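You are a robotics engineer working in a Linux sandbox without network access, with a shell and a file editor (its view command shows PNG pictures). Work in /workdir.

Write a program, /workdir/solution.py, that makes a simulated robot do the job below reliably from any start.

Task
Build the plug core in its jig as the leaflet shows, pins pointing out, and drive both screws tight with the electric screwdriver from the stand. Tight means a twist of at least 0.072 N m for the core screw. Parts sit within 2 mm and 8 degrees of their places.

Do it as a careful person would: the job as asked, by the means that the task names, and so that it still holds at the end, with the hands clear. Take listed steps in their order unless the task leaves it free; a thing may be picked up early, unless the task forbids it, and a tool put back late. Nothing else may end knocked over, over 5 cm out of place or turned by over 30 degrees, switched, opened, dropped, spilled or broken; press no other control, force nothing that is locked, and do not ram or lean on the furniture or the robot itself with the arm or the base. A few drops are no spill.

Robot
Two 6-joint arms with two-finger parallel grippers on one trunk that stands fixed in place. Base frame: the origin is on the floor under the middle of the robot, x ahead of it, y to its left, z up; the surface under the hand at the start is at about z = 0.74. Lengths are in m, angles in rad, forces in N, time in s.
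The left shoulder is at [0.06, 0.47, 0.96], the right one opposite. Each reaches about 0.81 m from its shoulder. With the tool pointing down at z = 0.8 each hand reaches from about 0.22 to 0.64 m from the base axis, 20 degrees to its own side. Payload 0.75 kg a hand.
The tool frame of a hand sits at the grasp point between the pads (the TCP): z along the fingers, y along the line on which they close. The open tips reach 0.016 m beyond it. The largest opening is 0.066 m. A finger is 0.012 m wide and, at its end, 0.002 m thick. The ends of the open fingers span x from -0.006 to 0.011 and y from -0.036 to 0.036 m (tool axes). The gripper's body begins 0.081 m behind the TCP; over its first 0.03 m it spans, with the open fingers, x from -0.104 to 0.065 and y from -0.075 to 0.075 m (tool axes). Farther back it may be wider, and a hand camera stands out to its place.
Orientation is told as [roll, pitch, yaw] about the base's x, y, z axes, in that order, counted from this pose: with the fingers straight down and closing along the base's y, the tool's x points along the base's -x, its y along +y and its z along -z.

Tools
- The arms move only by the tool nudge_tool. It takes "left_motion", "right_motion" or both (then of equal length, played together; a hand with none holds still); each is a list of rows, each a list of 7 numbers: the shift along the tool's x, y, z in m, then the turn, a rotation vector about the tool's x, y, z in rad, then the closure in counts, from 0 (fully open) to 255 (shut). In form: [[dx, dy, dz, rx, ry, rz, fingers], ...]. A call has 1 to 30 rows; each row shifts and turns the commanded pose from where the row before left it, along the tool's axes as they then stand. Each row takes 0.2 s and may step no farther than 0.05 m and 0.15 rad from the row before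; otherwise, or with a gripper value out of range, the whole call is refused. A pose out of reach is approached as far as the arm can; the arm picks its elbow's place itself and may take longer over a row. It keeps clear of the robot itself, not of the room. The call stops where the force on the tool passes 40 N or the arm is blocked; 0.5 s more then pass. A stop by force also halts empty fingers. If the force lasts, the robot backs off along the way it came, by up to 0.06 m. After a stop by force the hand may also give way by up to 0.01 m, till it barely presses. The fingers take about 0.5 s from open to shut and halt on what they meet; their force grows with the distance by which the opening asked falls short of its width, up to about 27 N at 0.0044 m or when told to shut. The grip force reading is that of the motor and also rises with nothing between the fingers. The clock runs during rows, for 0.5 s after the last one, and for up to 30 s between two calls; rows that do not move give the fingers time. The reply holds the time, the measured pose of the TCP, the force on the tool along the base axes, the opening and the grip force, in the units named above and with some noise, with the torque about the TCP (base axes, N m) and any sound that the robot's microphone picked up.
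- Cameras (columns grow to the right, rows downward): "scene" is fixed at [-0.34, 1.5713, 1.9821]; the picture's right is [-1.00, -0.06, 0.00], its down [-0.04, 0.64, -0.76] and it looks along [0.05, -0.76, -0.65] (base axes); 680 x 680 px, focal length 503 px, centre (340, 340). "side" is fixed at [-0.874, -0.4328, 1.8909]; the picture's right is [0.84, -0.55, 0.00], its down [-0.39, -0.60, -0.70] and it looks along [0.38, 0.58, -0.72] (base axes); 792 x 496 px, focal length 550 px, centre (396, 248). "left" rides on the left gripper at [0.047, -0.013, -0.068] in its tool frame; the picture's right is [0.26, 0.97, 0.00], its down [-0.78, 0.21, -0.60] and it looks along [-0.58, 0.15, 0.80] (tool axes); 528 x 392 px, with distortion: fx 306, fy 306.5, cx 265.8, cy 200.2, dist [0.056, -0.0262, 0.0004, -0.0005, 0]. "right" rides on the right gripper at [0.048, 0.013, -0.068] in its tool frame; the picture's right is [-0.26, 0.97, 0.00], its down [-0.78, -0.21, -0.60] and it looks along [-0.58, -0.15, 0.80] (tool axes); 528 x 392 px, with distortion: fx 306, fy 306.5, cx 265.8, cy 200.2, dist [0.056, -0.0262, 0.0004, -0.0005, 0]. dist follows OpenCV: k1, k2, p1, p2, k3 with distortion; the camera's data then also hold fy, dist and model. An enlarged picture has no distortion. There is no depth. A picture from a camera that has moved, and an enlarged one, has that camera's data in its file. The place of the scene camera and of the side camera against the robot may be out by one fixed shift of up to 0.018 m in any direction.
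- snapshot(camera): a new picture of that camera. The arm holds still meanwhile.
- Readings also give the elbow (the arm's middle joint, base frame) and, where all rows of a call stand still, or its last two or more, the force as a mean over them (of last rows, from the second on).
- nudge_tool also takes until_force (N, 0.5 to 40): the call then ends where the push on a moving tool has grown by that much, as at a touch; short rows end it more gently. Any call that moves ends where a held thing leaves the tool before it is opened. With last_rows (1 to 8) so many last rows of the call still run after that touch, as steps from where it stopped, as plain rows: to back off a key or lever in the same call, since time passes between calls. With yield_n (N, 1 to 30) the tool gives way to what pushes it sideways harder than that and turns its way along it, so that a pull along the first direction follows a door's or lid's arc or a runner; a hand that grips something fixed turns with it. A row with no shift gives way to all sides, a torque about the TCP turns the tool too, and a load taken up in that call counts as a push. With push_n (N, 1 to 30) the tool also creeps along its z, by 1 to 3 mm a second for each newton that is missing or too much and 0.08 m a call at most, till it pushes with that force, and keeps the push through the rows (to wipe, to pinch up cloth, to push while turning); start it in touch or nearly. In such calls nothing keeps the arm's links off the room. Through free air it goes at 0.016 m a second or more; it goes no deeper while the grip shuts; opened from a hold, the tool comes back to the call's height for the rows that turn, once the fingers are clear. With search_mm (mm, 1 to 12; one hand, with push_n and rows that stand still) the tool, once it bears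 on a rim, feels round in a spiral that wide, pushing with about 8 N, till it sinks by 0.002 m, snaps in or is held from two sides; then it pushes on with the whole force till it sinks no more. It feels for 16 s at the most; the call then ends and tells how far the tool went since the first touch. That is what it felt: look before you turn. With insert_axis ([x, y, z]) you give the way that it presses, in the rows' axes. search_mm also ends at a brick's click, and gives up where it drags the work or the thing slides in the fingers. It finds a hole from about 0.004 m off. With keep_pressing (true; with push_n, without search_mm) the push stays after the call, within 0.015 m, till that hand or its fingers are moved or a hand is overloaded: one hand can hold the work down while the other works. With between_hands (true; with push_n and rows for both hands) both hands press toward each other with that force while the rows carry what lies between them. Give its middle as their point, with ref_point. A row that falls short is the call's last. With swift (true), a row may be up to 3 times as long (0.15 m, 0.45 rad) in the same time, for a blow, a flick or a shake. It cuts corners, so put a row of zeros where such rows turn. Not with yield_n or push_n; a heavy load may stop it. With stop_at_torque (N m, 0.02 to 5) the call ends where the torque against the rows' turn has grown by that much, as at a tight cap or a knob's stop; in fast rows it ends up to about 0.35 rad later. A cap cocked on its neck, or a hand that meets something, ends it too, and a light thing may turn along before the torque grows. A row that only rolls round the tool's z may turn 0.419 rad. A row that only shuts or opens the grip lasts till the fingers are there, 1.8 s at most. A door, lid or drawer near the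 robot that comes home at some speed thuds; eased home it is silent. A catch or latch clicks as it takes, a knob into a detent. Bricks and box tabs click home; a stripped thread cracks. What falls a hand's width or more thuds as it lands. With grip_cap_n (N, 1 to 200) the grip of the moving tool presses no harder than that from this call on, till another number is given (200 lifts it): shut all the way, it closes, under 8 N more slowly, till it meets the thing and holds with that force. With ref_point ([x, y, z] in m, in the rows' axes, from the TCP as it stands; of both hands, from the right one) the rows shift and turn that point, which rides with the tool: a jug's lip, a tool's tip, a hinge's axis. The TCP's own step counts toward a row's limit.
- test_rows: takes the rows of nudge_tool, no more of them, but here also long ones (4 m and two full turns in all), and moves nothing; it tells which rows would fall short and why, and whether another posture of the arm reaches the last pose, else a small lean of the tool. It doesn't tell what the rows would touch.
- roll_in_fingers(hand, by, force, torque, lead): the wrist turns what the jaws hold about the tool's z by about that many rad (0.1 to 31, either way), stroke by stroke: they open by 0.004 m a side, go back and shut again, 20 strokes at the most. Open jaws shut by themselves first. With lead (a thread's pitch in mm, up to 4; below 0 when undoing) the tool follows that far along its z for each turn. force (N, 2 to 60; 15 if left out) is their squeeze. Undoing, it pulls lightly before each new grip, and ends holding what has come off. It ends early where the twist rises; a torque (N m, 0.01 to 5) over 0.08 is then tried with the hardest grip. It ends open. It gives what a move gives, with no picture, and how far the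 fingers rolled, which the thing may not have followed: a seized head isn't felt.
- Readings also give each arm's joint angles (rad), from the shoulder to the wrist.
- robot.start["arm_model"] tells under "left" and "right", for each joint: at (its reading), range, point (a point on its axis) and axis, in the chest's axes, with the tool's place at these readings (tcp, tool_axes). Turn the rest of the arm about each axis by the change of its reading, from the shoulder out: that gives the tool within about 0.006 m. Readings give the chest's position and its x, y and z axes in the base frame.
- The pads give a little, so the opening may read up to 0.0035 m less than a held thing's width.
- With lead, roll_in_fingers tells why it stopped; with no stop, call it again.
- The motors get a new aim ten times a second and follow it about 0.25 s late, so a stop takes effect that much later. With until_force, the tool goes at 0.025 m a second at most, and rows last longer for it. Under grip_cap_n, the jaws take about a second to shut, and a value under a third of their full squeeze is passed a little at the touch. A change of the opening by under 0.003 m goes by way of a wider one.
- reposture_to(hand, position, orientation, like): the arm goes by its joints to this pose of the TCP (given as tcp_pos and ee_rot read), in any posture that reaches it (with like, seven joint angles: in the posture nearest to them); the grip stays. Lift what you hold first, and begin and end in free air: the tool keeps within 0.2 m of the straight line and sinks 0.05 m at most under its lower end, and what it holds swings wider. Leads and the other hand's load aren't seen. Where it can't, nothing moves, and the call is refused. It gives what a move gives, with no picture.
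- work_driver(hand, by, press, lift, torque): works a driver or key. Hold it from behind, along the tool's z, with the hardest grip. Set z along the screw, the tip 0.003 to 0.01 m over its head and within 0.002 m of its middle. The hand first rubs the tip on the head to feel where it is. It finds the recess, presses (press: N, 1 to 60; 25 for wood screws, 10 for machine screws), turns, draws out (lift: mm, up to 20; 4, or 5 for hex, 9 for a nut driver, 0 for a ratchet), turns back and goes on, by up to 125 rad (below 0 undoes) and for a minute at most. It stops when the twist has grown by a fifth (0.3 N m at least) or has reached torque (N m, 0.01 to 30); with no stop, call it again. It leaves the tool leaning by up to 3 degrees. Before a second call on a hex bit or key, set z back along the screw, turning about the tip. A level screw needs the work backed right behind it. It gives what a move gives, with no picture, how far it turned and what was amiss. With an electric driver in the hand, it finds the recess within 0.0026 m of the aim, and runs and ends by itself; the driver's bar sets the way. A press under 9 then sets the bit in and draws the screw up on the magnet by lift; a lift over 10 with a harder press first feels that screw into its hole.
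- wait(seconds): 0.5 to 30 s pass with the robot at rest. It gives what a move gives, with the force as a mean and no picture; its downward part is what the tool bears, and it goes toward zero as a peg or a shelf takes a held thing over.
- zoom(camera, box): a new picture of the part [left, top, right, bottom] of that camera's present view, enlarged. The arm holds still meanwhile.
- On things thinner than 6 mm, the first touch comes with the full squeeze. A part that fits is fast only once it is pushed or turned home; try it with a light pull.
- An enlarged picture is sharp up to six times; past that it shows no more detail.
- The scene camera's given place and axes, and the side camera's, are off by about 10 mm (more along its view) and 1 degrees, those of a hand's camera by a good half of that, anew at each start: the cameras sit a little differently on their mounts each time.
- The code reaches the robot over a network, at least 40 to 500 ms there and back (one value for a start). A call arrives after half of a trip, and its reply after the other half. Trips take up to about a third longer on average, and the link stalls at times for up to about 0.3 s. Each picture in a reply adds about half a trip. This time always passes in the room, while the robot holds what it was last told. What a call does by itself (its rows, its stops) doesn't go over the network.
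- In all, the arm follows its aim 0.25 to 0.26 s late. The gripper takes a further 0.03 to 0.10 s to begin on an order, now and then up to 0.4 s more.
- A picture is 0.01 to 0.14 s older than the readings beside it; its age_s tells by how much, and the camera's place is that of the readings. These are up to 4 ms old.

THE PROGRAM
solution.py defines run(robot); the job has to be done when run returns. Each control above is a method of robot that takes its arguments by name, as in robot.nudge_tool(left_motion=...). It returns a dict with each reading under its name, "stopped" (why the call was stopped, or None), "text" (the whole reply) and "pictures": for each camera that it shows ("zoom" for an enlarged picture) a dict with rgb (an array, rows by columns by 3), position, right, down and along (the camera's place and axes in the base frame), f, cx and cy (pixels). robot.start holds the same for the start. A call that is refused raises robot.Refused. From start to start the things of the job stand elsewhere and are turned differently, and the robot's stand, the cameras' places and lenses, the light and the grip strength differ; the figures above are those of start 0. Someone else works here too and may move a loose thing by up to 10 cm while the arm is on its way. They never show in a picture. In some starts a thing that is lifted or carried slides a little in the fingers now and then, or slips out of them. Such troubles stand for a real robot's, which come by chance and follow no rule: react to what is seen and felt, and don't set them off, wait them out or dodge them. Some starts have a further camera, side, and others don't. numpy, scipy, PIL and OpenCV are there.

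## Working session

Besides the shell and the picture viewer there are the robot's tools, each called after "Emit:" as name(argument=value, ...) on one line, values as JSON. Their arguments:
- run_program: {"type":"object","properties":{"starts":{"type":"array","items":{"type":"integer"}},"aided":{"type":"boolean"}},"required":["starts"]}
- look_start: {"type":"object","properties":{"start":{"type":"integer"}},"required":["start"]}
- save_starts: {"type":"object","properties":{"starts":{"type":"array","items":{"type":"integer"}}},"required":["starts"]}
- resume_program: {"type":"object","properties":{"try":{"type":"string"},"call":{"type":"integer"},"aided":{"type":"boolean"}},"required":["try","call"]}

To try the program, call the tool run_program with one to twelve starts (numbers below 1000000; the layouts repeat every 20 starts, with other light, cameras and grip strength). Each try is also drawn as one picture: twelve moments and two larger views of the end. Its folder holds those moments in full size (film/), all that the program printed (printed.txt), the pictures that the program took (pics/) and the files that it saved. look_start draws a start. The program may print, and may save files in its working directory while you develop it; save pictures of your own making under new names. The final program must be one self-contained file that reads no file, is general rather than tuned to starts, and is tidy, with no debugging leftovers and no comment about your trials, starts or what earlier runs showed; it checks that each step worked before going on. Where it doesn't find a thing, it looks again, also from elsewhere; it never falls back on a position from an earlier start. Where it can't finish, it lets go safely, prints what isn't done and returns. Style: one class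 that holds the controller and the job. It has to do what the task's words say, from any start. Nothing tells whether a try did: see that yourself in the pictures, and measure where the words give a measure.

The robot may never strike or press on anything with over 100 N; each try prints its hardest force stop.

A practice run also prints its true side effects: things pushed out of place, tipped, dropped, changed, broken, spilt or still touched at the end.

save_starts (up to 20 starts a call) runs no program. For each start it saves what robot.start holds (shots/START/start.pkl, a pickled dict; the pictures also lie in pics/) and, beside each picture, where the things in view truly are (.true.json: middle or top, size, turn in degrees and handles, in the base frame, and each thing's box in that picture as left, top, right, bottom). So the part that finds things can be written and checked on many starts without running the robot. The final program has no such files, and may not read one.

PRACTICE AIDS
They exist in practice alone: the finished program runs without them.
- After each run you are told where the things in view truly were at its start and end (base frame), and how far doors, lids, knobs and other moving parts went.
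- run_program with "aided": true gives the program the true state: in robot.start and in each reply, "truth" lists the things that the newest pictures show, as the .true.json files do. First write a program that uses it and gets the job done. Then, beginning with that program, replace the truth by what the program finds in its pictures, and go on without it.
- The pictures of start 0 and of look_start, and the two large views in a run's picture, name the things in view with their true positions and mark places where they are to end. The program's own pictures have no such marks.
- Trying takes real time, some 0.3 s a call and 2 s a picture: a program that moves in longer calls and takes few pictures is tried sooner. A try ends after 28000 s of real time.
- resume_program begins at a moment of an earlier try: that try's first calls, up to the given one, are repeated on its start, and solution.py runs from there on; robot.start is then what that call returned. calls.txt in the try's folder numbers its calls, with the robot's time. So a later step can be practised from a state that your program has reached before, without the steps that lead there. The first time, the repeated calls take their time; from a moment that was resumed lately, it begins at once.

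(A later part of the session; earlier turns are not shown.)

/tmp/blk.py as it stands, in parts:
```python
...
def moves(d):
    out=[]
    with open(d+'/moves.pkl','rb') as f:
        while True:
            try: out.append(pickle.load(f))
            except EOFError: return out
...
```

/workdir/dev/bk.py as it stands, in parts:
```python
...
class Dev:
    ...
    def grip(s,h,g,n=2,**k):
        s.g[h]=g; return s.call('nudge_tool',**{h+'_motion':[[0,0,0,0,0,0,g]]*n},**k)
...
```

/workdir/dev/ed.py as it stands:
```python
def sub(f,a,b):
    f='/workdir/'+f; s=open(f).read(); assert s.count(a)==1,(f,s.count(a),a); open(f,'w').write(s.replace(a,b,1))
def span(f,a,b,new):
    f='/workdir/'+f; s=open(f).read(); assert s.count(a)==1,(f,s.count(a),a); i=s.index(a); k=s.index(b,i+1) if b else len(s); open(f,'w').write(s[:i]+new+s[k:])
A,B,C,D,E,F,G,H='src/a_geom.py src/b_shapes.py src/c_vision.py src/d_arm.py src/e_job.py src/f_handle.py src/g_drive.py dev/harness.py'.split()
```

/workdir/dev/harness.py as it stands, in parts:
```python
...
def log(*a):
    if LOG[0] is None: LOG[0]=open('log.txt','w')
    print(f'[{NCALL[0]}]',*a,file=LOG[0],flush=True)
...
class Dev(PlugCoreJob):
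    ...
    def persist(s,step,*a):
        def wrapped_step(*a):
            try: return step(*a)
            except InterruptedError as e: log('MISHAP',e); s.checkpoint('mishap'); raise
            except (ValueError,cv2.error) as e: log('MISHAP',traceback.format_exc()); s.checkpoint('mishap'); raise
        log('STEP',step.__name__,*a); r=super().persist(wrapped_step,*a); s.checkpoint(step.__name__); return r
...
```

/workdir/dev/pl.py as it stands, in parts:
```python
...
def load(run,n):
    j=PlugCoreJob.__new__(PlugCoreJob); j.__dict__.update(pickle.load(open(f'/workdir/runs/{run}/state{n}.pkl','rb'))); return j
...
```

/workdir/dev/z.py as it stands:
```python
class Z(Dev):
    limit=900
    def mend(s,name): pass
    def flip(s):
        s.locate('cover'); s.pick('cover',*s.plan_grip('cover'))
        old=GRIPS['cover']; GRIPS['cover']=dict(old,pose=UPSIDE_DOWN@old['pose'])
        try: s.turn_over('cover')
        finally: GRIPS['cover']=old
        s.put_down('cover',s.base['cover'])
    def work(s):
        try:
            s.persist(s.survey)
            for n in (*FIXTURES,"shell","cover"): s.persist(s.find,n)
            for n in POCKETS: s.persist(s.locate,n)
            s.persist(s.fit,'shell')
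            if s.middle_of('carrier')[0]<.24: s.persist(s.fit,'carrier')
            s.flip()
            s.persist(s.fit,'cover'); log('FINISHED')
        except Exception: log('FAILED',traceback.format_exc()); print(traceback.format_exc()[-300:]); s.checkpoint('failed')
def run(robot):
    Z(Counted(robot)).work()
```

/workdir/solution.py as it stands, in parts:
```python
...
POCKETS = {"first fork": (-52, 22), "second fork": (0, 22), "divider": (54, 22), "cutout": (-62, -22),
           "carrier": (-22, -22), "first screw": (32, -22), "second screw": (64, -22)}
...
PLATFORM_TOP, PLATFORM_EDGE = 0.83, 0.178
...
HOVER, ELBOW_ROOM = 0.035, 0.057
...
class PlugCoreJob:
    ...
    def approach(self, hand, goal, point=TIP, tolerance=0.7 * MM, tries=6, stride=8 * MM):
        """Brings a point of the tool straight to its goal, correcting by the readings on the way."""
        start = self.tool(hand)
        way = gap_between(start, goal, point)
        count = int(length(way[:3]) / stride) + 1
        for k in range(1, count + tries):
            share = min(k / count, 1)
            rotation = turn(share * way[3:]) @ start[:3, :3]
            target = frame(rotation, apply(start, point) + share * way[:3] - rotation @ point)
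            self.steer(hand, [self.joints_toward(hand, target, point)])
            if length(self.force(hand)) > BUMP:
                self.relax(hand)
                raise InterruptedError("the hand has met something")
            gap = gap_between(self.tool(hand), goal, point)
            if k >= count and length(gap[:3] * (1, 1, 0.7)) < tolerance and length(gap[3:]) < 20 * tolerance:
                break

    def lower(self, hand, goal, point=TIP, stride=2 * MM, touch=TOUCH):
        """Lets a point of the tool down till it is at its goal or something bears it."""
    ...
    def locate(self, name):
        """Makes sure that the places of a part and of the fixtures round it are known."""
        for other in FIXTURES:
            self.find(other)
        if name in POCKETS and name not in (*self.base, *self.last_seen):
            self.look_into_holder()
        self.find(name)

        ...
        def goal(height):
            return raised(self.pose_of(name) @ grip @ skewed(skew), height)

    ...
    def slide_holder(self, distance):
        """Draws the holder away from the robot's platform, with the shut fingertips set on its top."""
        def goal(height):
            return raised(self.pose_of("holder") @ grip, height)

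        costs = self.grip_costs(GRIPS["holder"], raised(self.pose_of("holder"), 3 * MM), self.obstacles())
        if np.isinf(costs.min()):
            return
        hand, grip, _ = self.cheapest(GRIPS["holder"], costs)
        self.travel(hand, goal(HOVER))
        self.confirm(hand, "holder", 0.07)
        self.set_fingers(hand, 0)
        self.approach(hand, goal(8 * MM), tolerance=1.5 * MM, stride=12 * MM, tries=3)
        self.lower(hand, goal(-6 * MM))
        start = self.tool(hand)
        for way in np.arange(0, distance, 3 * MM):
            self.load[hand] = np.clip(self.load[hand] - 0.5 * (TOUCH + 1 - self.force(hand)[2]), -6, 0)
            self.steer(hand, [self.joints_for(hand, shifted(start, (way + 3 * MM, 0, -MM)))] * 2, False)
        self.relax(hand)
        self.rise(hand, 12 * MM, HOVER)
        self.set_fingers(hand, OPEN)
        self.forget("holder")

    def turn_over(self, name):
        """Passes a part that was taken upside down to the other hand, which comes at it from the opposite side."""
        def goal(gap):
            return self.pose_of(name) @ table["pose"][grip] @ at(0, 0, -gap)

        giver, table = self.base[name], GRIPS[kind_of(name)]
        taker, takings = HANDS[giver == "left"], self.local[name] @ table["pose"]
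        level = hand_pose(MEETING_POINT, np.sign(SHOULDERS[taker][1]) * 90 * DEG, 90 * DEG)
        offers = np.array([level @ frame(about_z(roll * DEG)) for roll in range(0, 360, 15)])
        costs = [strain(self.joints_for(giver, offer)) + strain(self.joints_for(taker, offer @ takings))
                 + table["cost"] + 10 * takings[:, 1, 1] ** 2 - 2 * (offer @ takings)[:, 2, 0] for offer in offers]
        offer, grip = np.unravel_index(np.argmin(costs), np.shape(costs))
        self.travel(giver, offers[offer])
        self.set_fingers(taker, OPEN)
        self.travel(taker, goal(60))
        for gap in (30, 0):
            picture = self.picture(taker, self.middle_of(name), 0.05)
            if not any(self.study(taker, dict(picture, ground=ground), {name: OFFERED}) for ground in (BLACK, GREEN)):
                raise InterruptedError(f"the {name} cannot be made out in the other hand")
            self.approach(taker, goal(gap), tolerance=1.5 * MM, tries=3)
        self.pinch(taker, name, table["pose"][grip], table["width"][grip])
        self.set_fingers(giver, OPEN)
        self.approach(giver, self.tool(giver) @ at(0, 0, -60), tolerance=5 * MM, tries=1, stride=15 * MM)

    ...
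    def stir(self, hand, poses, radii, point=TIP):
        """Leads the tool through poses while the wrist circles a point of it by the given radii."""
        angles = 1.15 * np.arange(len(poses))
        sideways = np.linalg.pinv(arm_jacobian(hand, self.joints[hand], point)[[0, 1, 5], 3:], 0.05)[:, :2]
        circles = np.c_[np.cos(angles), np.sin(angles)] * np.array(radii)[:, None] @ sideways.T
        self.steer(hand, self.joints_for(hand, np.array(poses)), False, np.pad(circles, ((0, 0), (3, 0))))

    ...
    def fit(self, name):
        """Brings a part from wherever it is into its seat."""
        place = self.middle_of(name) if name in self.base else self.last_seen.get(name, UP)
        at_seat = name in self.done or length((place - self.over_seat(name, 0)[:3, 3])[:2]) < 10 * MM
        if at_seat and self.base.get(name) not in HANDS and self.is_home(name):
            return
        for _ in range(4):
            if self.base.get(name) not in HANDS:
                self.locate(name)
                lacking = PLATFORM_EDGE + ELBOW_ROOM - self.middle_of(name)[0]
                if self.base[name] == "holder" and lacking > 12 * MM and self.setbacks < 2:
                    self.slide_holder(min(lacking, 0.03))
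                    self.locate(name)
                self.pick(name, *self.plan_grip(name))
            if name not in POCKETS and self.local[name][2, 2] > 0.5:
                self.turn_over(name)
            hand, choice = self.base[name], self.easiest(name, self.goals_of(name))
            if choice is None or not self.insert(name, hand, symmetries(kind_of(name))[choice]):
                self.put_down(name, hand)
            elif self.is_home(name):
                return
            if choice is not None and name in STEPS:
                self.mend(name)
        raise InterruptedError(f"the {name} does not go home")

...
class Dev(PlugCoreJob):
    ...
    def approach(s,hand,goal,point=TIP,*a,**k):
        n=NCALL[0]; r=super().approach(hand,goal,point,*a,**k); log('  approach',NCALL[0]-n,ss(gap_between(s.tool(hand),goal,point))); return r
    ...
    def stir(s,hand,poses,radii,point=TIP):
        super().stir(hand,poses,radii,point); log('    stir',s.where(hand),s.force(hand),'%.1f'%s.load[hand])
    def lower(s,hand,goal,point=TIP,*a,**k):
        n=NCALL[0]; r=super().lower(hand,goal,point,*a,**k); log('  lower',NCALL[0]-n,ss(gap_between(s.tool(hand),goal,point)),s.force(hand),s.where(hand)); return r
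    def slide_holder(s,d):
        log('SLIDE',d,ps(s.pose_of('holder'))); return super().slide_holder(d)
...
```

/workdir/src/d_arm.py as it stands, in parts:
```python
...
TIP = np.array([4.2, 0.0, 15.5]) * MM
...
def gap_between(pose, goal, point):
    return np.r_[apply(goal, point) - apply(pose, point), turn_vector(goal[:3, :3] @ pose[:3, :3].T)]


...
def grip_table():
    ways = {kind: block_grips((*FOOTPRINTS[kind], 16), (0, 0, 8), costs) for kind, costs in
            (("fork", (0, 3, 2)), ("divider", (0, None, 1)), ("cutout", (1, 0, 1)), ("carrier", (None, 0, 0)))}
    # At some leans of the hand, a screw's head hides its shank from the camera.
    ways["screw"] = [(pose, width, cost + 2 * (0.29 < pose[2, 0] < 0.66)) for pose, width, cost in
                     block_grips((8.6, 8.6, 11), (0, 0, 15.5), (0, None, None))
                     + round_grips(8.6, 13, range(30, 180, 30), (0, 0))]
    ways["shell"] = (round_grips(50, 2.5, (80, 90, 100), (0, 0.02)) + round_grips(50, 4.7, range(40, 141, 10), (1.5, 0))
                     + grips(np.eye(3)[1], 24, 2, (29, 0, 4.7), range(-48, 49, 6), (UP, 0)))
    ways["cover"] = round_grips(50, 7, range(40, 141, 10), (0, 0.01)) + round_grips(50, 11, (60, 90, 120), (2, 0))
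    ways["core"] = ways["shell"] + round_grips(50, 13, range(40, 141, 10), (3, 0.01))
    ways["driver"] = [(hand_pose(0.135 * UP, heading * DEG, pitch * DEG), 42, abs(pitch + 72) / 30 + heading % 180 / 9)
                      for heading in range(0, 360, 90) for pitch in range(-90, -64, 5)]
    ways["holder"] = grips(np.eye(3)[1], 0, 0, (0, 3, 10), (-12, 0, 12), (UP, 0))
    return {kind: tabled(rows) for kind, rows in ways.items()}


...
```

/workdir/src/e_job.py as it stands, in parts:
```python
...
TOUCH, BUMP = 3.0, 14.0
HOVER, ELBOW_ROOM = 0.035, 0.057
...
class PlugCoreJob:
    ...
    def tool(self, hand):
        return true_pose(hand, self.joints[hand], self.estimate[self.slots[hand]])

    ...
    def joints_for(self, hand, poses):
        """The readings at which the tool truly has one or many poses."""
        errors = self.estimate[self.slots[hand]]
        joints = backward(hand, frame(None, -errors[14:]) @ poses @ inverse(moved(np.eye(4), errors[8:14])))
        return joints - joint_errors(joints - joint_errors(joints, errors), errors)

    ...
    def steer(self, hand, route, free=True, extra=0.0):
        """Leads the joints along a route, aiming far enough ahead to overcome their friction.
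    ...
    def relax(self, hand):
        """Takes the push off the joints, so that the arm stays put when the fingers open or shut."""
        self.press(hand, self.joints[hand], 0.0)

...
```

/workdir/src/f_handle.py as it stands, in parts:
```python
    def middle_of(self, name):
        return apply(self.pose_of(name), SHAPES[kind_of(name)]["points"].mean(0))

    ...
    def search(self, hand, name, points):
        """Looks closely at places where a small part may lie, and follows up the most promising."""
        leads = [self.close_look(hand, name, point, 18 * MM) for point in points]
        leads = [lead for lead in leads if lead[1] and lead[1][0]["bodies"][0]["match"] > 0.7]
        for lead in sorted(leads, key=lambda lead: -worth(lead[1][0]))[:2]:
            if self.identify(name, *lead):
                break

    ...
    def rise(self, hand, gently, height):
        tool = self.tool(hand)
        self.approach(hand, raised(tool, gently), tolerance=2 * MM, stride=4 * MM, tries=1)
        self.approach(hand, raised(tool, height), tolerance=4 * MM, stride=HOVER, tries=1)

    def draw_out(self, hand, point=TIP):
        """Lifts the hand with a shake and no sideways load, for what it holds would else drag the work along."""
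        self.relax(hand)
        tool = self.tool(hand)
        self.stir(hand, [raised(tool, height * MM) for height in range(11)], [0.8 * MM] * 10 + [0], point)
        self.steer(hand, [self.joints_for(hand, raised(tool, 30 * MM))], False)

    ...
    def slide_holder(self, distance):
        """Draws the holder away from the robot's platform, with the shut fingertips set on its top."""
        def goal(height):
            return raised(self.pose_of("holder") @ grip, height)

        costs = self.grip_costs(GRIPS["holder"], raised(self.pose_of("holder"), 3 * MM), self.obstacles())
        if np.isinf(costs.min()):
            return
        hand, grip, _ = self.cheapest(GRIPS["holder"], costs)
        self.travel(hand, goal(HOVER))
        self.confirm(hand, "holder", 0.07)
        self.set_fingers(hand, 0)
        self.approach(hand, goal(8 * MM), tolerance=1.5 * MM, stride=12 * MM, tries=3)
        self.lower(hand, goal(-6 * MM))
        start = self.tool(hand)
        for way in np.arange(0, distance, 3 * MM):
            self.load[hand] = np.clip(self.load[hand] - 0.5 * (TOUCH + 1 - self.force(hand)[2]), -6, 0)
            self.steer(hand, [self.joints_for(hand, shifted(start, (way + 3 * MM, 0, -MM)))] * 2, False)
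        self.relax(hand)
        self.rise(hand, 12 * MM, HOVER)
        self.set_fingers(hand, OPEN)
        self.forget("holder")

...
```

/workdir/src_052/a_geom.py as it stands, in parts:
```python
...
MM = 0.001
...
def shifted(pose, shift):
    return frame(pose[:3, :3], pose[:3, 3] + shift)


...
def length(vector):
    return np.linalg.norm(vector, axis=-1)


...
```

Emit:
run_program(starts=[56,76,96,257], aided=true)

```text
start 56: the program ran to its end; ended at 724 s after 403 calls; force stops 0; side effects: none; picture: runs/053_start56/film.png
truly, at the start (base frame, m): core shell middle [0.342, 0.274, 0.75], turned -19.0 degrees; core cover middle [0.273, 0.204, 0.752], turned 130.0 degrees; contact fork middle [0.25, -0.006, 0.752], turned -79.0 degrees; contact fork middle [0.26, -0.057, 0.752], turned -79.0 degrees; divider middle [0.27, -0.11, 0.752], turned -79.0 degrees; thermal cutout middle [0.416, -0.078, 0.748], turned -152.0 degrees; prong carrier middle [0.214, -0.053, 0.752], turned -79.0 degrees; core screw middle [0.223, -0.097, 0.755], turned -79.0 degrees; core screw middle [0.229, -0.128, 0.755], turned -79.0 degrees; electric cross screwdriver middle [0.439, -0.18, 0.899], turned -90.0 degrees; way bar (green end pushed in: it drives in; red: o middle [0.434, -0.18, 0.848], slid to 0.005 (shut -0.005, open 0.005); core leaflet middle [0.553, 0.143, 0.873], turned -93.0 degrees; shell tray middle [0.312, 0.251, 0.747], turned -111.0 degrees; electric cross screwdriver shaft middle [0.44, -0.18, 0.795], turned to 0.0 degrees (shut 0.0, open 360.0); core parts holder middle [0.238, -0.061, 0.745], turned -79.0 degrees
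truly, at the end (base frame, m): core shell middle [0.37, 0.035, 0.758], turned -90.0 degrees; core cover middle [0.371, 0.036, 0.768], turned -91.0 degrees; contact fork middle [0.25, -0.006, 0.752], turned -79.0 degrees; contact fork middle [0.26, -0.057, 0.752], turned -78.0 degrees; divider middle [0.271, -0.11, 0.752], turned -79.0 degrees; thermal cutout middle [0.416, -0.078, 0.748], turned -152.0 degrees; prong carrier middle [0.371, 0.005, 0.764], turned -91.0 degrees; core screw middle [0.223, -0.097, 0.755], turned -79.0 degrees; core screw middle [0.229, -0.129, 0.755], turned -79.0 degrees; core parts holder middle [0.238, -0.062, 0.745], turned -79.0 degrees; way bar (green end pushed in: it drives in; red: o middle [0.434, -0.18, 0.848], slid to 0.005 (shut -0.005, open 0.005); electric cross screwdriver middle [0.439, -0.18, 0.899], turned -90.0 degrees; core leaflet middle [0.553, 0.143, 0.873], turned -93.0 degrees; shell tray middle [0.312, 0.251, 0.747], turned -111.0 degrees; rocker switch middle [0.275, 0.565, 0.765], turned -90.0 degrees; cord inlet middle [0.275, 0.507, 0.755], turned -90.0 degrees
truly, parts that move: way bar (green end pushed in: it drives in; red: o slides from -5 (shut) to 5 (open) mm: 5 at the start, 5 to 5 on the way, 5 at the end; electric cross screwdriver shaft turns from 0 (shut) to 360 (open) degrees: 0 at the start, 0 to 0 on the way, 0 at the end

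start 76: the program ran to its end; ended at 797 s after 417 calls; force stops 0; side effects: none; picture: runs/053_start76/film.png
truly, at the start (base frame, m): core shell middle [0.342, 0.274, 0.75], turned -19.0 degrees; core cover middle [0.273, 0.204, 0.752], turned 130.0 degrees; contact fork middle [0.25, -0.006, 0.752], turned -79.0 degrees; contact fork middle [0.26, -0.057, 0.752], turned -79.0 degrees; divider middle [0.27, -0.11, 0.752], turned -79.0 degrees; thermal cutout middle [0.416, -0.078, 0.748], turned -152.0 degrees; prong carrier middle [0.214, -0.053, 0.752], turned -79.0 degrees; core screw middle [0.229, -0.128, 0.755], turned -79.0 degrees; core leaflet middle [0.553, 0.143, 0.873], turned -93.0 degrees; electric cross screwdriver middle [0.439, -0.18, 0.899], turned -90.0 degrees; way bar (green end pushed in: it drives in; red: o middle [0.434, -0.18, 0.848], slid to 0.005 (shut -0.005, open 0.005); shell tray middle [0.312, 0.251, 0.747], turned -111.0 degrees; core parts holder middle [0.238, -0.061, 0.745], turned -79.0 degrees; electric cross screwdriver shaft middle [0.44, -0.18, 0.795], turned to 0.0 degrees (shut 0.0, open 360.0); socket face middle [0.409, 0.507, 0.75], turned -90.0 degrees; safety shutter middle [0.34, 0.507, 0.75], turned -90.0 degrees
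truly, at the end (base frame, m): core shell middle [0.37, 0.035, 0.758], turned -90.0 degrees; core cover middle [0.37, 0.035, 0.768], turned -90.0 degrees; contact fork middle [0.249, -0.006, 0.752], turned -79.0 degrees; contact fork middle [0.259, -0.057, 0.752], turned -79.0 degrees; divider middle [0.27, -0.11, 0.752], turned -79.0 degrees; prong carrier middle [0.37, 0.004, 0.764], turned -90.0 degrees; core parts holder middle [0.238, -0.061, 0.745], turned -79.0 degrees; core leaflet middle [0.553, 0.143, 0.873], turned -93.0 degrees; shell tray middle [0.312, 0.251, 0.747], turned -111.0 degrees; electric cross screwdriver shaft middle [0.44, -0.18, 0.795], turned to 0.0 degrees (shut 0.0, open 360.0); way bar (green end pushed in: it drives in; red: o middle [0.434, -0.18, 0.848], slid to 0.005 (shut -0.005, open 0.005); electric cross screwdriver middle [0.439, -0.18, 0.899], turned -90.0 degrees; housing tray middle [0.44, -0.75, 0.747], turned -90.0 degrees; gasket middle [0.398, -0.792, 0.747], turned -90.0 degrees
truly, parts that move: way bar (green end pushed in: it drives in; red: o slides from -5 (shut) to 5 (open) mm: 5 at the start, 5 to 5 on the way, 5 at the end; electric cross screwdriver shaft turns from 0 (shut) to 360 (open) degrees: 0 at the start, 0 to 0 on the way, 0 at the end

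start 96: the program ran to its end; ended at 707 s after 393 calls; force stops 0; side effects: none; picture: runs/053_start96/film.png
truly, at the start (base frame, m): core shell middle [0.342, 0.274, 0.75], turned -19.0 degrees; core cover middle [0.273, 0.204, 0.752], turned 130.0 degrees; contact fork middle [0.25, -0.006, 0.752], turned -79.0 degrees; contact fork middle [0.26, -0.057, 0.752], turned -79.0 degrees; divider middle [0.27, -0.11, 0.752], turned -79.0 degrees; thermal cutout middle [0.416, -0.078, 0.748], turned -152.0 degrees; prong carrier middle [0.214, -0.053, 0.752], turned -79.0 degrees; core screw middle [0.223, -0.097, 0.755], turned -79.0 degrees; core screw middle [0.229, -0.128, 0.755], turned -79.0 degrees; electric cross screwdriver middle [0.439, -0.18, 0.899], turned -90.0 degrees; way bar (green end pushed in: it drives in; red: o middle [0.434, -0.18, 0.848], slid to 0.005 (shut -0.005, open 0.005); electric cross screwdriver shaft middle [0.44, -0.18, 0.795], turned to 0.0 degrees (shut 0.0, open 360.0); core leaflet middle [0.553, 0.143, 0.873], turned -93.0 degrees; shell tray middle [0.312, 0.251, 0.747], turned -111.0 degrees; core parts holder middle [0.238, -0.061, 0.745], turned -79.0 degrees; socket face middle [0.409, 0.507, 0.75], turned -90.0 degrees
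truly, at the end (base frame, m): core shell middle [0.37, 0.035, 0.758], turned -90.0 degrees; core cover middle [0.37, 0.036, 0.768], turned -90.0 degrees; contact fork middle [0.249, -0.006, 0.752], turned -79.0 degrees; contact fork middle [0.26, -0.057, 0.752], turned -78.0 degrees; divider middle [0.27, -0.11, 0.752], turned -78.0 degrees; thermal cutout middle [0.416, -0.078, 0.748], turned -152.0 degrees; prong carrier middle [0.37, 0.004, 0.764], turned -90.0 degrees; core screw middle [0.223, -0.098, 0.755], turned -78.0 degrees; core screw middle [0.229, -0.129, 0.755], turned -78.0 degrees; core parts holder middle [0.238, -0.062, 0.745], turned -78.0 degrees; core leaflet middle [0.553, 0.143, 0.873], turned -93.0 degrees; electric cross screwdriver shaft middle [0.44, -0.18, 0.795], turned to 0.0 degrees (shut 0.0, open 360.0); way bar (green end pushed in: it drives in; red: o middle [0.434, -0.18, 0.848], slid to 0.005 (shut -0.005, open 0.005); shell tray middle [0.312, 0.251, 0.747], turned -111.0 degrees; electric cross screwdriver middle [0.439, -0.18, 0.899], turned -90.0 degrees; housing tray middle [0.44, -0.75, 0.747], turned -90.0 degrees
truly, parts that move: way bar (green end pushed in: it drives in; red: o slides from -5 (shut) to 5 (open) mm: 5 at the start, 5 to 5 on the way, 5 at the end; electric cross screwdriver shaft turns from 0 (shut) to 360 (open) degrees: 0 at the start, 0 to 0 on the way, 0 at the end

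start 257: the program ran to its end; ended at 529 s after 315 calls; force stops 0; side effects: none; picture: runs/053_start257/film.png
truly, at the start (base frame, m): core shell middle [0.425, 0.157, 0.75], turned 122.0 degrees; core cover middle [0.375, 0.076, 0.752], turned -162.0 degrees; contact fork middle [0.334, -0.064, 0.752], turned -79.0 degrees; contact fork middle [0.343, -0.115, 0.752], turned -79.0 degrees; divider middle [0.354, -0.169, 0.752], turned -79.0 degrees; thermal cutout middle [0.428, -0.126, 0.748], turned 33.0 degrees; prong carrier middle [0.298, -0.111, 0.752], turned -79.0 degrees; core screw middle [0.306, -0.155, 0.755], turned -79.0 degrees; core screw middle [0.312, -0.187, 0.755], turned -79.0 degrees; electric cross screwdriver middle [0.539, -0.23, 0.899], turned -90.0 degrees; way bar (green end pushed in: it drives in; red: o middle [0.534, -0.23, 0.848], slid to 0.005 (shut -0.005, open 0.005); core parts holder middle [0.322, -0.12, 0.745], turned -79.0 degrees; shell tray middle [0.39, 0.117, 0.747], turned -117.0 degrees; electric cross screwdriver shaft middle [0.54, -0.23, 0.795], turned to 0.0 degrees (shut 0.0, open 360.0)
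truly, at the end (base frame, m): core shell middle [0.47, -0.016, 0.758], turned -90.0 degrees; core cover middle [0.47, -0.015, 0.768], turned -89.0 degrees; contact fork middle [0.334, -0.064, 0.752], turned -79.0 degrees; contact fork middle [0.343, -0.115, 0.752], turned -79.0 degrees; divider middle [0.354, -0.169, 0.752], turned -79.0 degrees; thermal cutout middle [0.428, -0.126, 0.748], turned 33.0 degrees; prong carrier middle [0.298, -0.111, 0.752], turned -79.0 degrees; shell tray middle [0.39, 0.117, 0.747], turned -117.0 degrees; core parts holder middle [0.322, -0.12, 0.745], turned -79.0 degrees; way bar (green end pushed in: it drives in; red: o middle [0.534, -0.23, 0.848], slid to 0.005 (shut -0.005, open 0.005); electric cross screwdriver middle [0.539, -0.23, 0.899], turned -90.0 degrees; core leaflet middle [0.743, 0.034, 0.873], turned -79.0 degrees; rocker switch middle [0.375, 0.515, 0.765], turned -90.0 degrees; surge module middle [0.375, 0.573, 0.754], turned -90.0 degrees; cord inlet middle [0.375, 0.457, 0.755], turned -90.0 degrees; safety shutter middle [0.44, 0.515, 0.75], turned -90.0 degrees
truly, parts that move: way bar (green end pushed in: it drives in; red: o slides from -5 (shut) to 5 (open) mm: 5 at the start, 5 to 5 on the way, 5 at the end; electric cross screwdriver shaft turns from 0 (shut) to 360 (open) degrees: 0 at the start, 0 to 0 on the way, 0 at the end
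```

```bash
cd /workdir; for s in 56 76 96; do grep -A9 "SLIDE" runs/053_start$s/log.txt | cut -c1-150 | head -12; done;  python - <<'EOF'
import pickle,numpy as np,re
np.set_printoptions(precision=1,suppress=True,linewidth=200)
def L(f):
    out=[]
    with open(f,'rb') as h:
        while True:
            try: out.append(pickle.load(h))
            except EOFError: return out
n=int(re.search(r'\[(\d+)\] SLIDE',open('runs/053_start56/log.txt').read())[1])
for m in L('runs/053_start56/moves.pkl'):
    if n+5<m['n']<n+26: print(m['n'],round(m['w'],1),m['tool'][:3,3]*1000,m['F'])
EOF
```

```text
[162] SLIDE 0.024392113686104028 (235.4 -61.4 740.1 | 0.0 0.0 -79.2)
[166]  travel r [ 1.18  0.77  1.45 -0.04  0.92 -0.53] (0.4 1.8 1.9 | 0.4 -0.2 0.2)
[167]   study r holder 0.96/1200 (-0.2 -0.0 0.4 | 0.1 -0.0 0.1) first fork 0.78/115 (0.1 0.0 -0.0 | 0.0 -0.0 0.8) second fork 0.92/192 (-0.1 -0.1 0.0 
[171]   approach 3 (-0.0 -0.0 1.5 | 0.1 -0.0 -0.2)
[174]   lower 3 (-0.3 0.0 -5.3 | 0.1 0.1 -0.2) [-0.9 -2.   9.2] 
[188]   approach 4 (0.4 0.0 0.2 | -0.1 -0.0 -0.1)
[189]   approach 1 (0.5 1.2 0.4 | -0.1 -0.0 -0.1)
[191]  travel r [ 1.2   0.67  1.29 -0.05  1.43  0.09] (-0.4 1.8 -1.1 | 0.3 0.0 -0.1)
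[192]   study r jig 1.00/527 (-0.2 -0.1 0.3 | -0.3 0.0 0.0)
[193]   recognise r holder [234.1  -66.41] True holder 0.96/1236 (0.8 -3.0 2.7 | 0.2 -0.2 -7.1) 0.3s
[173] SLIDE 0.02356470475378647 (236.2 -61.4 740.1 | 0.0 0.0 -79.1)
[177]  travel r [ 1.18  0.76  1.45 -0.05  0.92 -0.54] (-1.0 1.4 1.7 | 0.3 -0.2 -0.1)
[178]   study r holder 0.97/1085 (-0.0 -0.0 0.4 | 0.0 -0.0 0.1) first fork 0.82/124 (0.1 0.1 0.0 | -0.0 0.0 0.2) second fork 0.89/171 (-0.0 0.2 0.0 | 
[184]   approach 5 (0.1 -0.6 -0.2 | -0.1 0.0 0.1)
[191]   lower 7 (0.1 -0.3 -4.8 | -0.1 0.1 0.0) [-1.  -1.1  6.8] 
[204]   approach 4 (-1.1 -1.7 -2.1 | -0.5 0.4 -0.0)
[205]   approach 1 (0.8 1.1 -0.5 | -0.1 -0.0 -0.1)
[207]  travel r [ 1.21  0.68  1.31 -0.04  1.39  0.09] (2.0 0.6 -1.9 | -0.2 -0.0 -0.4)
[208]   study r jig 0.99/522 (-0.4 -0.4 0.4 | -0.4 0.1 -0.1)
[209]   recognise r holder [239.28 -67.56] True holder 0.96/1237 (-3.9 -2.0 3.2 | 0.2 -0.1 -7.0) 0.3s
[158] SLIDE 0.025137439041861415 (234.7 -60.3 740.1 | 0.0 0.0 -79.0)
[162]  travel r [ 1.17  0.77  1.46 -0.04  0.92 -0.54] (0.1 4.8 3.7 | 0.6 -0.6 0.6)
[163]   study r holder 0.96/1235 (-0.1 -0.2 -0.1 | 0.1 -0.1 0.0) first fork 0.82/144 (0.3 0.1 -0.0 | 0.0 0.1 0.3) second fork 0.81/180 (0.1 0.1 0.0 | 
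[166]   approach 2 (0.2 0.1 2.0 | -0.1 -0.1 0.2)
[168]   lower 2 (0.7 1.1 -5.4 | 0.2 -0.2 0.0) [-1.2 -2.4  6.9] 
[182]   approach 4 (0.2 0.4 -0.1 | -0.0 0.1 -0.1)
[183]   approach 1 (0.0 -0.8 -0.2 | -0.1 -0.0 -0.0)
[185]  travel r [ 1.19  0.74  1.26 -0.05  1.4   0.07] (-0.1 -0.2 -0.8 | 0.2 0.1 -0.5)
[186]   study r jig 0.99/530 (-0.4 -0.4 0.3 | -0.3 0.1 -0.0)
[187]   recognise r holder [233.13 -66.94] True holder 0.94/1118 (0.4 -3.7 3.6 | 0.2 -0.4 5.0) 0.3s
168 0.1 [236.7 -57.3 798.1] [-0.7, -1.2, 0.6]
169 0.1 [237.6 -55.6 789.8] [0.2, 0.4, 0.3]
170 0.1 [237.5 -55.9 780.8] [0.1, 0.2, 0.8]
171 0.1 [237.6 -56.6 772. ] [0.4, -0.1, 0.7]
172 0.1 [237.5 -56.8 768.3] [0.9, -0.1, 1.2]
173 0.1 [237.7 -56.6 765. ] [-0.6, 0.2, 1.1]
174 0.1 [237.8 -56.7 764.8] [-0.9, -2.0, 9.2]
175 0.1 [237.8 -56.6 764.9] [-1.8, -1.8, 4.0]
176 0.1 [237.9 -56.5 764.9] [-3.4, -3.0, 7.7]
177 0.1 [238.1 -56.4 764.9] [-5.1, -5.7, 8.3]
178 0.1 [239.6 -55.4 764.9] [-4.8, -3.8, 7.0]
179 0.1 [241.8 -54.8 764.8] [-4.8, -3.4, 7.2]
180 0.1 [245.6 -54.9 765. ] [-4.9, -2.4, 4.3]
181 0.1 [248.3 -54.5 764.7] [-3.8, -2.5, 5.1]
182 0.1 [251.3 -54.3 764.6] [-4.9, -2.0, 5.9]
183 0.1 [254.1 -54.4 764.7] [-4.7, -2.5, 4.9]
184 0.1 [254.1 -54.6 764.8] [-1.1, 0.5, -0.4]
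185 0.1 [254.5 -54.6 766.3] [-0.2, 1.9, -1.4]
186 0.1 [253.7 -54.8 770.6] [-0.6, 1.7, -1.4]
187 0.1 [252.9 -55.3 773.4] [1.4, 0.7, -1.4]
```

```bash
cd /workdir/dev && python - <<'EOF'
from ed import *
sub(D,'''(0, 3, 10), (-12, 0, 12)''','''(0, 19.5, 10), (-12, 0, 12)''')
sub(F,'''with the shut fingertips set on its top."""''','''with the shut fingertips hooked into an empty pocket."""''')
sub(F,'''        for way in np.arange(0, distance, 3 * MM):
            self.load[hand] = np.clip(self.load[hand] - 0.5 * (TOUCH + 1 - self.force(hand)[2]), -6, 0)
            self.steer(hand, [self.joints_for(hand, shifted(start, (way + 3 * MM, 0, -MM)))] * 2, False)
        self.relax(hand)
        self.rise(hand, 12 * MM, HOVER)
''','''        for way in np.arange(3 * MM, distance + 12 * MM, 3 * MM):
            gone, force = gap_between(start, self.tool(hand), TIP), self.force(hand)
            if gone[0] > distance or length(force) > BUMP:
                break
            self.load[hand] = np.clip(self.load[hand] - 0.4 * (TOUCH - force[2]), -3, 0)
            self.steer(hand, [self.joints_for(hand, shifted(start, (way, 0, gone[2] - 0.5 * MM)))] * 2, False)
        self.draw_out(hand)
''')
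EOF
cd /workdir; python - <<'EOF'
s=open('dev/z.py').read()
s=s.replace("""            if s.middle_of('carrier')[0]<.24: s.persist(s.fit,'carrier')
            s.flip()
            s.persist(s.fit,'cover'); log""","""            s.persist(s.fit,'second fork'); s.persist(s.fit,'carrier'); log""")
open('dev/z2.py','w').write(s)
EOF
./mk z2
```

```text
(no output)
```

Emit:
run_program(starts=[56,76,96], aided=true)

```text
start 56: the program ran to its end; ended at 522 s after 300 calls; force stops 0; side effects: none; picture: runs/054_start56/film.png
truly, at the start (base frame, m): core shell middle [0.342, 0.274, 0.75], turned -19.0 degrees; core cover middle [0.273, 0.204, 0.752], turned 130.0 degrees; contact fork middle [0.25, -0.006, 0.752], turned -79.0 degrees; contact fork middle [0.26, -0.057, 0.752], turned -79.0 degrees; divider middle [0.27, -0.11, 0.752], turned -79.0 degrees; thermal cutout middle [0.416, -0.078, 0.748], turned -152.0 degrees; prong carrier middle [0.214, -0.053, 0.752], turned -79.0 degrees; core screw middle [0.223, -0.097, 0.755], turned -79.0 degrees; core screw middle [0.229, -0.128, 0.755], turned -79.0 degrees; electric cross screwdriver middle [0.439, -0.18, 0.899], turned -90.0 degrees; way bar (green end pushed in: it drives in; red: o middle [0.434, -0.18, 0.848], slid to 0.005 (shut -0.005, open 0.005); core leaflet middle [0.553, 0.143, 0.873], turned -93.0 degrees; shell tray middle [0.312, 0.251, 0.747], turned -111.0 degrees; electric cross screwdriver shaft middle [0.44, -0.18, 0.795], turned to 0.0 degrees (shut 0.0, open 360.0); core parts holder middle [0.238, -0.061, 0.745], turned -79.0 degrees
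truly, at the end (base frame, m): core shell middle [0.37, 0.035, 0.758], turned -91.0 degrees; core cover middle [0.273, 0.204, 0.752], turned 130.0 degrees; contact fork middle [0.265, -0.001, 0.752], turned -77.0 degrees; contact fork middle [0.363, 0.034, 0.764], turned -91.0 degrees; divider middle [0.288, -0.104, 0.752], turned -77.0 degrees; thermal cutout middle [0.416, -0.078, 0.748], turned -152.0 degrees; prong carrier middle [0.37, 0.004, 0.764], turned -92.0 degrees; core screw middle [0.247, -0.123, 0.755], turned -75.0 degrees; core parts holder middle [0.255, -0.056, 0.745], turned -77.0 degrees; way bar (green end pushed in: it drives in; red: o middle [0.434, -0.18, 0.848], slid to 0.005 (shut -0.005, open 0.005); core leaflet middle [0.553, 0.143, 0.873], turned -93.0 degrees; electric cross screwdriver middle [0.439, -0.18, 0.899], turned -90.0 degrees; shell tray middle [0.312, 0.251, 0.747], turned -111.0 degrees; rocker switch middle [0.275, 0.565, 0.765], turned -90.0 degrees; cord inlet middle [0.275, 0.507, 0.755], turned -90.0 degrees; safety shutter middle [0.34, 0.507, 0.75], turned -90.0 degrees
truly, parts that move: way bar (green end pushed in: it drives in; red: o slides from -5 (shut) to 5 (open) mm: 5 at the start, 5 to 5 on the way, 5 at the end; electric cross screwdriver shaft turns from 0 (shut) to 360 (open) degrees: 0 at the start, 0 to 0 on the way, 0 at the end

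start 76: the program ran to its end; ended at 611 s after 315 calls; force stops 0; side effects: none; picture: runs/054_start76/film.png
truly, at the start (base frame, m): core shell middle [0.342, 0.274, 0.75], turned -19.0 degrees; core cover middle [0.273, 0.204, 0.752], turned 130.0 degrees; contact fork middle [0.25, -0.006, 0.752], turned -79.0 degrees; contact fork middle [0.26, -0.057, 0.752], turned -79.0 degrees; divider middle [0.27, -0.11, 0.752], turned -79.0 degrees; thermal cutout middle [0.416, -0.078, 0.748], turned -152.0 degrees; prong carrier middle [0.214, -0.053, 0.752], turned -79.0 degrees; core screw middle [0.229, -0.128, 0.755], turned -79.0 degrees; core leaflet middle [0.553, 0.143, 0.873], turned -93.0 degrees; electric cross screwdriver middle [0.439, -0.18, 0.899], turned -90.0 degrees; way bar (green end pushed in: it drives in; red: o middle [0.434, -0.18, 0.848], slid to 0.005 (shut -0.005, open 0.005); shell tray middle [0.312, 0.251, 0.747], turned -111.0 degrees; core parts holder middle [0.238, -0.061, 0.745], turned -79.0 degrees; electric cross screwdriver shaft middle [0.44, -0.18, 0.795], turned to 0.0 degrees (shut 0.0, open 360.0); socket face middle [0.409, 0.507, 0.75], turned -90.0 degrees; safety shutter middle [0.34, 0.507, 0.75], turned -90.0 degrees
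truly, at the end (base frame, m): core shell middle [0.37, 0.035, 0.758], turned -90.0 degrees; core cover middle [0.273, 0.204, 0.752], turned 130.0 degrees; contact fork middle [0.25, -0.002, 0.752], turned -78.0 degrees; contact fork middle [0.363, 0.034, 0.764], turned -90.0 degrees; divider middle [0.272, -0.105, 0.752], turned -77.0 degrees; thermal cutout middle [0.416, -0.078, 0.748], turned -152.0 degrees; prong carrier middle [0.37, 0.004, 0.764], turned -90.0 degrees; core parts holder middle [0.239, -0.058, 0.745], turned -78.0 degrees; way bar (green end pushed in: it drives in; red: o middle [0.434, -0.18, 0.848], slid to 0.005 (shut -0.005, open 0.005); electric cross screwdriver shaft middle [0.44, -0.18, 0.795], turned to 0.0 degrees (shut 0.0, open 360.0); electric cross screwdriver middle [0.439, -0.18, 0.899], turned -90.0 degrees; core leaflet middle [0.553, 0.143, 0.873], turned -93.0 degrees; shell tray middle [0.312, 0.251, 0.747], turned -111.0 degrees; rocker switch middle [0.275, 0.565, 0.765], turned -90.0 degrees; cord inlet middle [0.275, 0.507, 0.755], turned -90.0 degrees; safety shutter middle [0.34, 0.507, 0.75], turned -90.0 degrees
truly, parts that move: way bar (green end pushed in: it drives in; red: o slides from -5 (shut) to 5 (open) mm: 5 at the start, 5 to 5 on the way, 5 at the end; electric cross screwdriver shaft turns from 0 (shut) to 360 (open) degrees: 0 at the start, 0 to 0 on the way, 0 at the end

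start 96: the program ran to its end; ended at 598 s after 329 calls; force stops 0; side effects: none; picture: runs/054_start96/film.png
truly, at the start (base frame, m): core shell middle [0.342, 0.274, 0.75], turned -19.0 degrees; core cover middle [0.273, 0.204, 0.752], turned 130.0 degrees; contact fork middle [0.25, -0.006, 0.752], turned -79.0 degrees; contact fork middle [0.26, -0.057, 0.752], turned -79.0 degrees; divider middle [0.27, -0.11, 0.752], turned -79.0 degrees; thermal cutout middle [0.416, -0.078, 0.748], turned -152.0 degrees; prong carrier middle [0.214, -0.053, 0.752], turned -79.0 degrees; core screw middle [0.223, -0.097, 0.755], turned -79.0 degrees; core screw middle [0.229, -0.128, 0.755], turned -79.0 degrees; electric cross screwdriver middle [0.439, -0.18, 0.899], turned -90.0 degrees; way bar (green end pushed in: it drives in; red: o middle [0.434, -0.18, 0.848], slid to 0.005 (shut -0.005, open 0.005); electric cross screwdriver shaft middle [0.44, -0.18, 0.795], turned to 0.0 degrees (shut 0.0, open 360.0); core leaflet middle [0.553, 0.143, 0.873], turned -93.0 degrees; shell tray middle [0.312, 0.251, 0.747], turned -111.0 degrees; core parts holder middle [0.238, -0.061, 0.745], turned -79.0 degrees; socket face middle [0.409, 0.507, 0.75], turned -90.0 degrees
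truly, at the end (base frame, m): core shell middle [0.37, 0.035, 0.758], turned -90.0 degrees; core cover middle [0.273, 0.204, 0.752], turned 130.0 degrees; contact fork middle [0.27, -0.002, 0.752], turned -78.0 degrees; contact fork middle [0.363, 0.034, 0.764], turned -91.0 degrees; divider middle [0.291, -0.105, 0.752], turned -78.0 degrees; thermal cutout middle [0.416, -0.078, 0.748], turned -152.0 degrees; prong carrier middle [0.37, 0.005, 0.764], turned -90.0 degrees; core screw middle [0.244, -0.092, 0.755], turned -78.0 degrees; core screw middle [0.25, -0.124, 0.755], turned -77.0 degrees; core parts holder middle [0.259, -0.056, 0.745], turned -78.0 degrees; electric cross screwdriver shaft middle [0.44, -0.18, 0.795], turned to 0.0 degrees (shut 0.0, open 360.0); way bar (green end pushed in: it drives in; red: o middle [0.434, -0.18, 0.848], slid to 0.005 (shut -0.005, open 0.005); core leaflet middle [0.553, 0.143, 0.873], turned -93.0 degrees; electric cross screwdriver middle [0.439, -0.18, 0.899], turned -90.0 degrees; shell tray middle [0.312, 0.251, 0.747], turned -111.0 degrees; rocker switch middle [0.275, 0.565, 0.765], turned -90.0 degrees
truly, parts that move: way bar (green end pushed in: it drives in; red: o slides from -5 (shut) to 5 (open) mm: 5 at the start, 5 to 5 on the way, 5 at the end; electric cross screwdriver shaft turns from 0 (shut) to 360 (open) degrees: 0 at the start, 0 to 0 on the way, 0 at the end
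```

```bash
cd /workdir; python - <<'EOF'
import pickle,numpy as np,re
np.set_printoptions(precision=1,suppress=True,linewidth=200)
def L(f):
    out=[]
    with open(f,'rb') as h:
        while True:
            try: out.append(pickle.load(h))
            except EOFError: return out
for s in (76,96):
  t=open(f'runs/054_start{s}/log.txt').read(); t=t[t.index('SLIDE'):]; n=int(re.search(r'\[(\d+)\]   lower',t)[1])
  for m in L(f'runs/054_start{s}/moves.pkl'):
    if n-2<m['n']<n+16: print(m['n'],m['tool'][:3,3]*1000,m['F'])
EOF
grep -h "PLAN carrier" runs/054*/log.txt
```

```text
242 [255.  -60.4 765.7] [-0.4, -0.5, 0.5]
243 [254.8 -60.5 764.7] [-2.4, -3.5, 8.2]
244 [255.4 -60.2 764.9] [-2.1, -2.4, 2.4]
245 [260.4 -61.  764.4] [-0.7, -1.7, 1.0]
246 [260.6 -60.9 764.3] [-4.4, -5.1, 3.5]
247 [260.7 -60.7 764.4] [-3.8, -4.4, 3.3]
248 [263.8 -58.7 765. ] [-3.3, -3.1, 3.5]
249 [266.5 -59.3 764.7] [-2.2, -2.2, 2.8]
250 [271.2 -60.1 765. ] [-2.6, -2.3, 1.8]
251 [273.6 -59.7 764.7] [-3.4, -3.3, 3.9]
252 [276.2 -58.8 764.7] [-3.6, -2.5, 4.4]
253 [280.  -58.3 764.7] [-2.2, -1.5, 2.6]
254 [281.1 -59.  764.7] [0.0, -1.0, -0.1]
255 [281.6 -58.5 776. ] [0.3, 2.0, -0.9]
256 [280.6 -60.2 794.8] [0.3, -0.3, 0.4]
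257 [280.7 -60.1 797.1] [-0.1, -0.8, -1.0]
256 [255.9 -59.8 761.5] [1.1, -0.8, 2.7]
257 [255.9 -59.8 761.5] [1.3, -0.4, 4.3]
258 [257.1 -60.1 762.7] [0.1, -3.3, 0.5]
259 [259.1 -60.3 763.4] [-1.9, -0.8, 0.5]
260 [259.1 -59.8 763.4] [-2.5, -2.5, 0.7]
261 [262.2 -61.  763.2] [-2.9, -2.1, 0.4]
262 [264.4 -60.4 761.9] [-2.9, -2.0, 0.9]
263 [265.  -59.9 762. ] [-4.0, -4.0, 3.9]
264 [269.3 -59.6 762. ] [-2.7, -1.7, 1.5]
265 [270.5 -60.1 762. ] [-3.6, -3.3, 2.7]
266 [272.7 -59.4 761.9] [-4.3, -2.4, 4.1]
267 [279.4 -60.5 762.1] [-3.2, -1.6, 1.6]
268 [281.3 -59.9 762.1] [-3.3, -2.5, 1.3]
269 [280.6 -60.8 762.1] [-0.5, 0.0, -1.3]
270 [280.2 -59.3 776.1] [0.0, 1.3, -1.4]
271 [279.8 -61.3 793.7] [-0.2, 0.7, -1.2]
272 [279.3 -61.2 794.2] [-0.9, 1.7, -0.7]
[252] PLAN carrier right lean -18 (np.int64(17), 0) at (226.4 -38.3 744.0 | 0.0 -0.1 -77.3) holder 0.1s
[263] PLAN carrier right lean 18 (np.int64(17), 12) at (210.7 -38.6 744.0 | 0.0 -0.1 -78.5) holder 0.1s
[278] PLAN carrier right lean -18 (np.int64(17), 0) at (230.7 -38.6 744.0 | -0.0 -0.1 -78.2) holder 0.1s
```

```bash
cd /workdir/dev && python - <<'EOF'
from ed import *
sub(D,'''(0, 19.5, 10), (-12, 0, 12)''','''(*POCKETS["second fork"], 10), (-12, 0, 12)''')
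sub(F,'''        start = self.tool(hand)
        for way in np.arange(3 * MM, distance + 12 * MM, 3 * MM):
''','''        self.stir(hand, [goal(-4 * MM)] * 8, [2 * MM] * 7 + [0])
        start = self.tool(hand)
        for way in np.arange(3 * MM, distance + 12 * MM, 3 * MM):
''')
sub(F,'''        self.approach(hand, goal(8 * MM), tolerance=1.5 * MM, stride=12 * MM, tries=3)
        self.lower(hand, goal(-6 * MM))
''','''        self.approach(hand, goal(6 * MM), stride=12 * MM, tries=4)
        self.lower(hand, goal(-6 * MM))
''')
sub(F,'''                self.locate(name)
                lacking = PLATFORM_EDGE + ELBOW_ROOM - self.middle_of(name)[0]
                if self.base[name] == "holder" and lacking > 12 * MM and self.setbacks < 2:
                    self.slide_holder(min(lacking, 0.03))
                    self.locate(name)
''','''                self.locate(name)
                self.make_room_for(name)
''')
sub(F,'''    def turn_over(self, name):
''','''    def make_room_for(self, name):
        """Moves the holder a little if a part in it is too near the robot's platform for a square grip."""
        for _ in range(3 - self.setbacks):
            lacking = PLATFORM_EDGE + ELBOW_ROOM - self.middle_of(name)[0]
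            if self.base[name] == "holder" and lacking > 12 * MM:
                self.slide_holder(min(lacking, 0.03))
                self.locate(name)

    def turn_over(self, name):
''')
EOF
cd /workdir; ./mk; awk 'length>120' solution.py; cat src/a_geom.py | head -60; python - <<'EOF'
import ast,re
s=open('/workdir/solution.py').read(); t=ast.parse(s)
names=set()
for n in ast.walk(t):
    if isinstance(n,(ast.FunctionDef,ast.ClassDef)): names.add(n.name)
for n in t.body:
    if isinstance(n,ast.Assign):
        for x in ast.walk(n.targets[0]):
            if isinstance(x,ast.Name): names.add(x.id)
print('unused',[n for n in names if len(re.findall(r'\b'+n+r'\b',s))<2])
for f in ast.walk(t):
    if isinstance(f,ast.FunctionDef):
        st={x.id for x in ast.walk(f) if isinstance(x,ast.Name) and isinstance(x.ctx,ast.Store)}|{a.arg for a in f.args.args}; ld={x.id for x in ast.walk(f) if isinstance(x,ast.Name) and isinstance(x.ctx,ast.Load)}
        if st-ld-{'_'}: print(f.name,st-ld-{'_'})
print(len(s.split('\n')))
EOF
```

```text
"""Builds the plug core in its jig and drives both screws.

The arms are soft and their readings are off by millimetres and degrees, so every fine move is
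steered by the hand's own camera: solid models of the parts are fitted to the edges in its picture.
Lengths are in metres, except that shapes are written down in millimetres.
"""
import contextlib
import itertools

import cv2
import numpy as np
from scipy.spatial.transform import Rotation

MM = 0.001
DEG = np.pi / 180
HANDS = ("left", "right")
TABLE = 0.74
UP = np.array([0.0, 0.0, 1.0])
FINGERS_DOWN = np.diag([-1.0, 1.0, -1.0])


# ---------------------------------------------------------------- poses

def frame(rotation=None, position=(0, 0, 0)):
    pose = np.eye(4)
    if rotation is not None:
        pose[:3, :3] = rotation
    pose[:3, 3] = position
    return pose


def inverse(pose):
    return frame(pose[:3, :3].T, -pose[:3, :3].T @ pose[:3, 3])


def about_y(angle):
    c, s = np.cos(angle), np.sin(angle)
    return np.array([[c, 0, s], [0, 1, 0], [-s, 0, c]])


def about_z(angle):
    c, s = np.cos(angle), np.sin(angle)
    return np.array([[c, -s, 0], [s, c, 0], [0, 0, 1]])


def turn(vector):
    return Rotation.from_rotvec(vector).as_matrix()


def turn_vector(rotation):
    return Rotation.from_matrix(rotation).as_rotvec()


def apply(pose, points):
    return np.asarray(points) @ pose[:3, :3].T + pose[:3, 3]


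def shifted(pose, shift):
    return frame(pose[:3, :3], pose[:3, 3] + shift)

unused ['__init__']
2452
```

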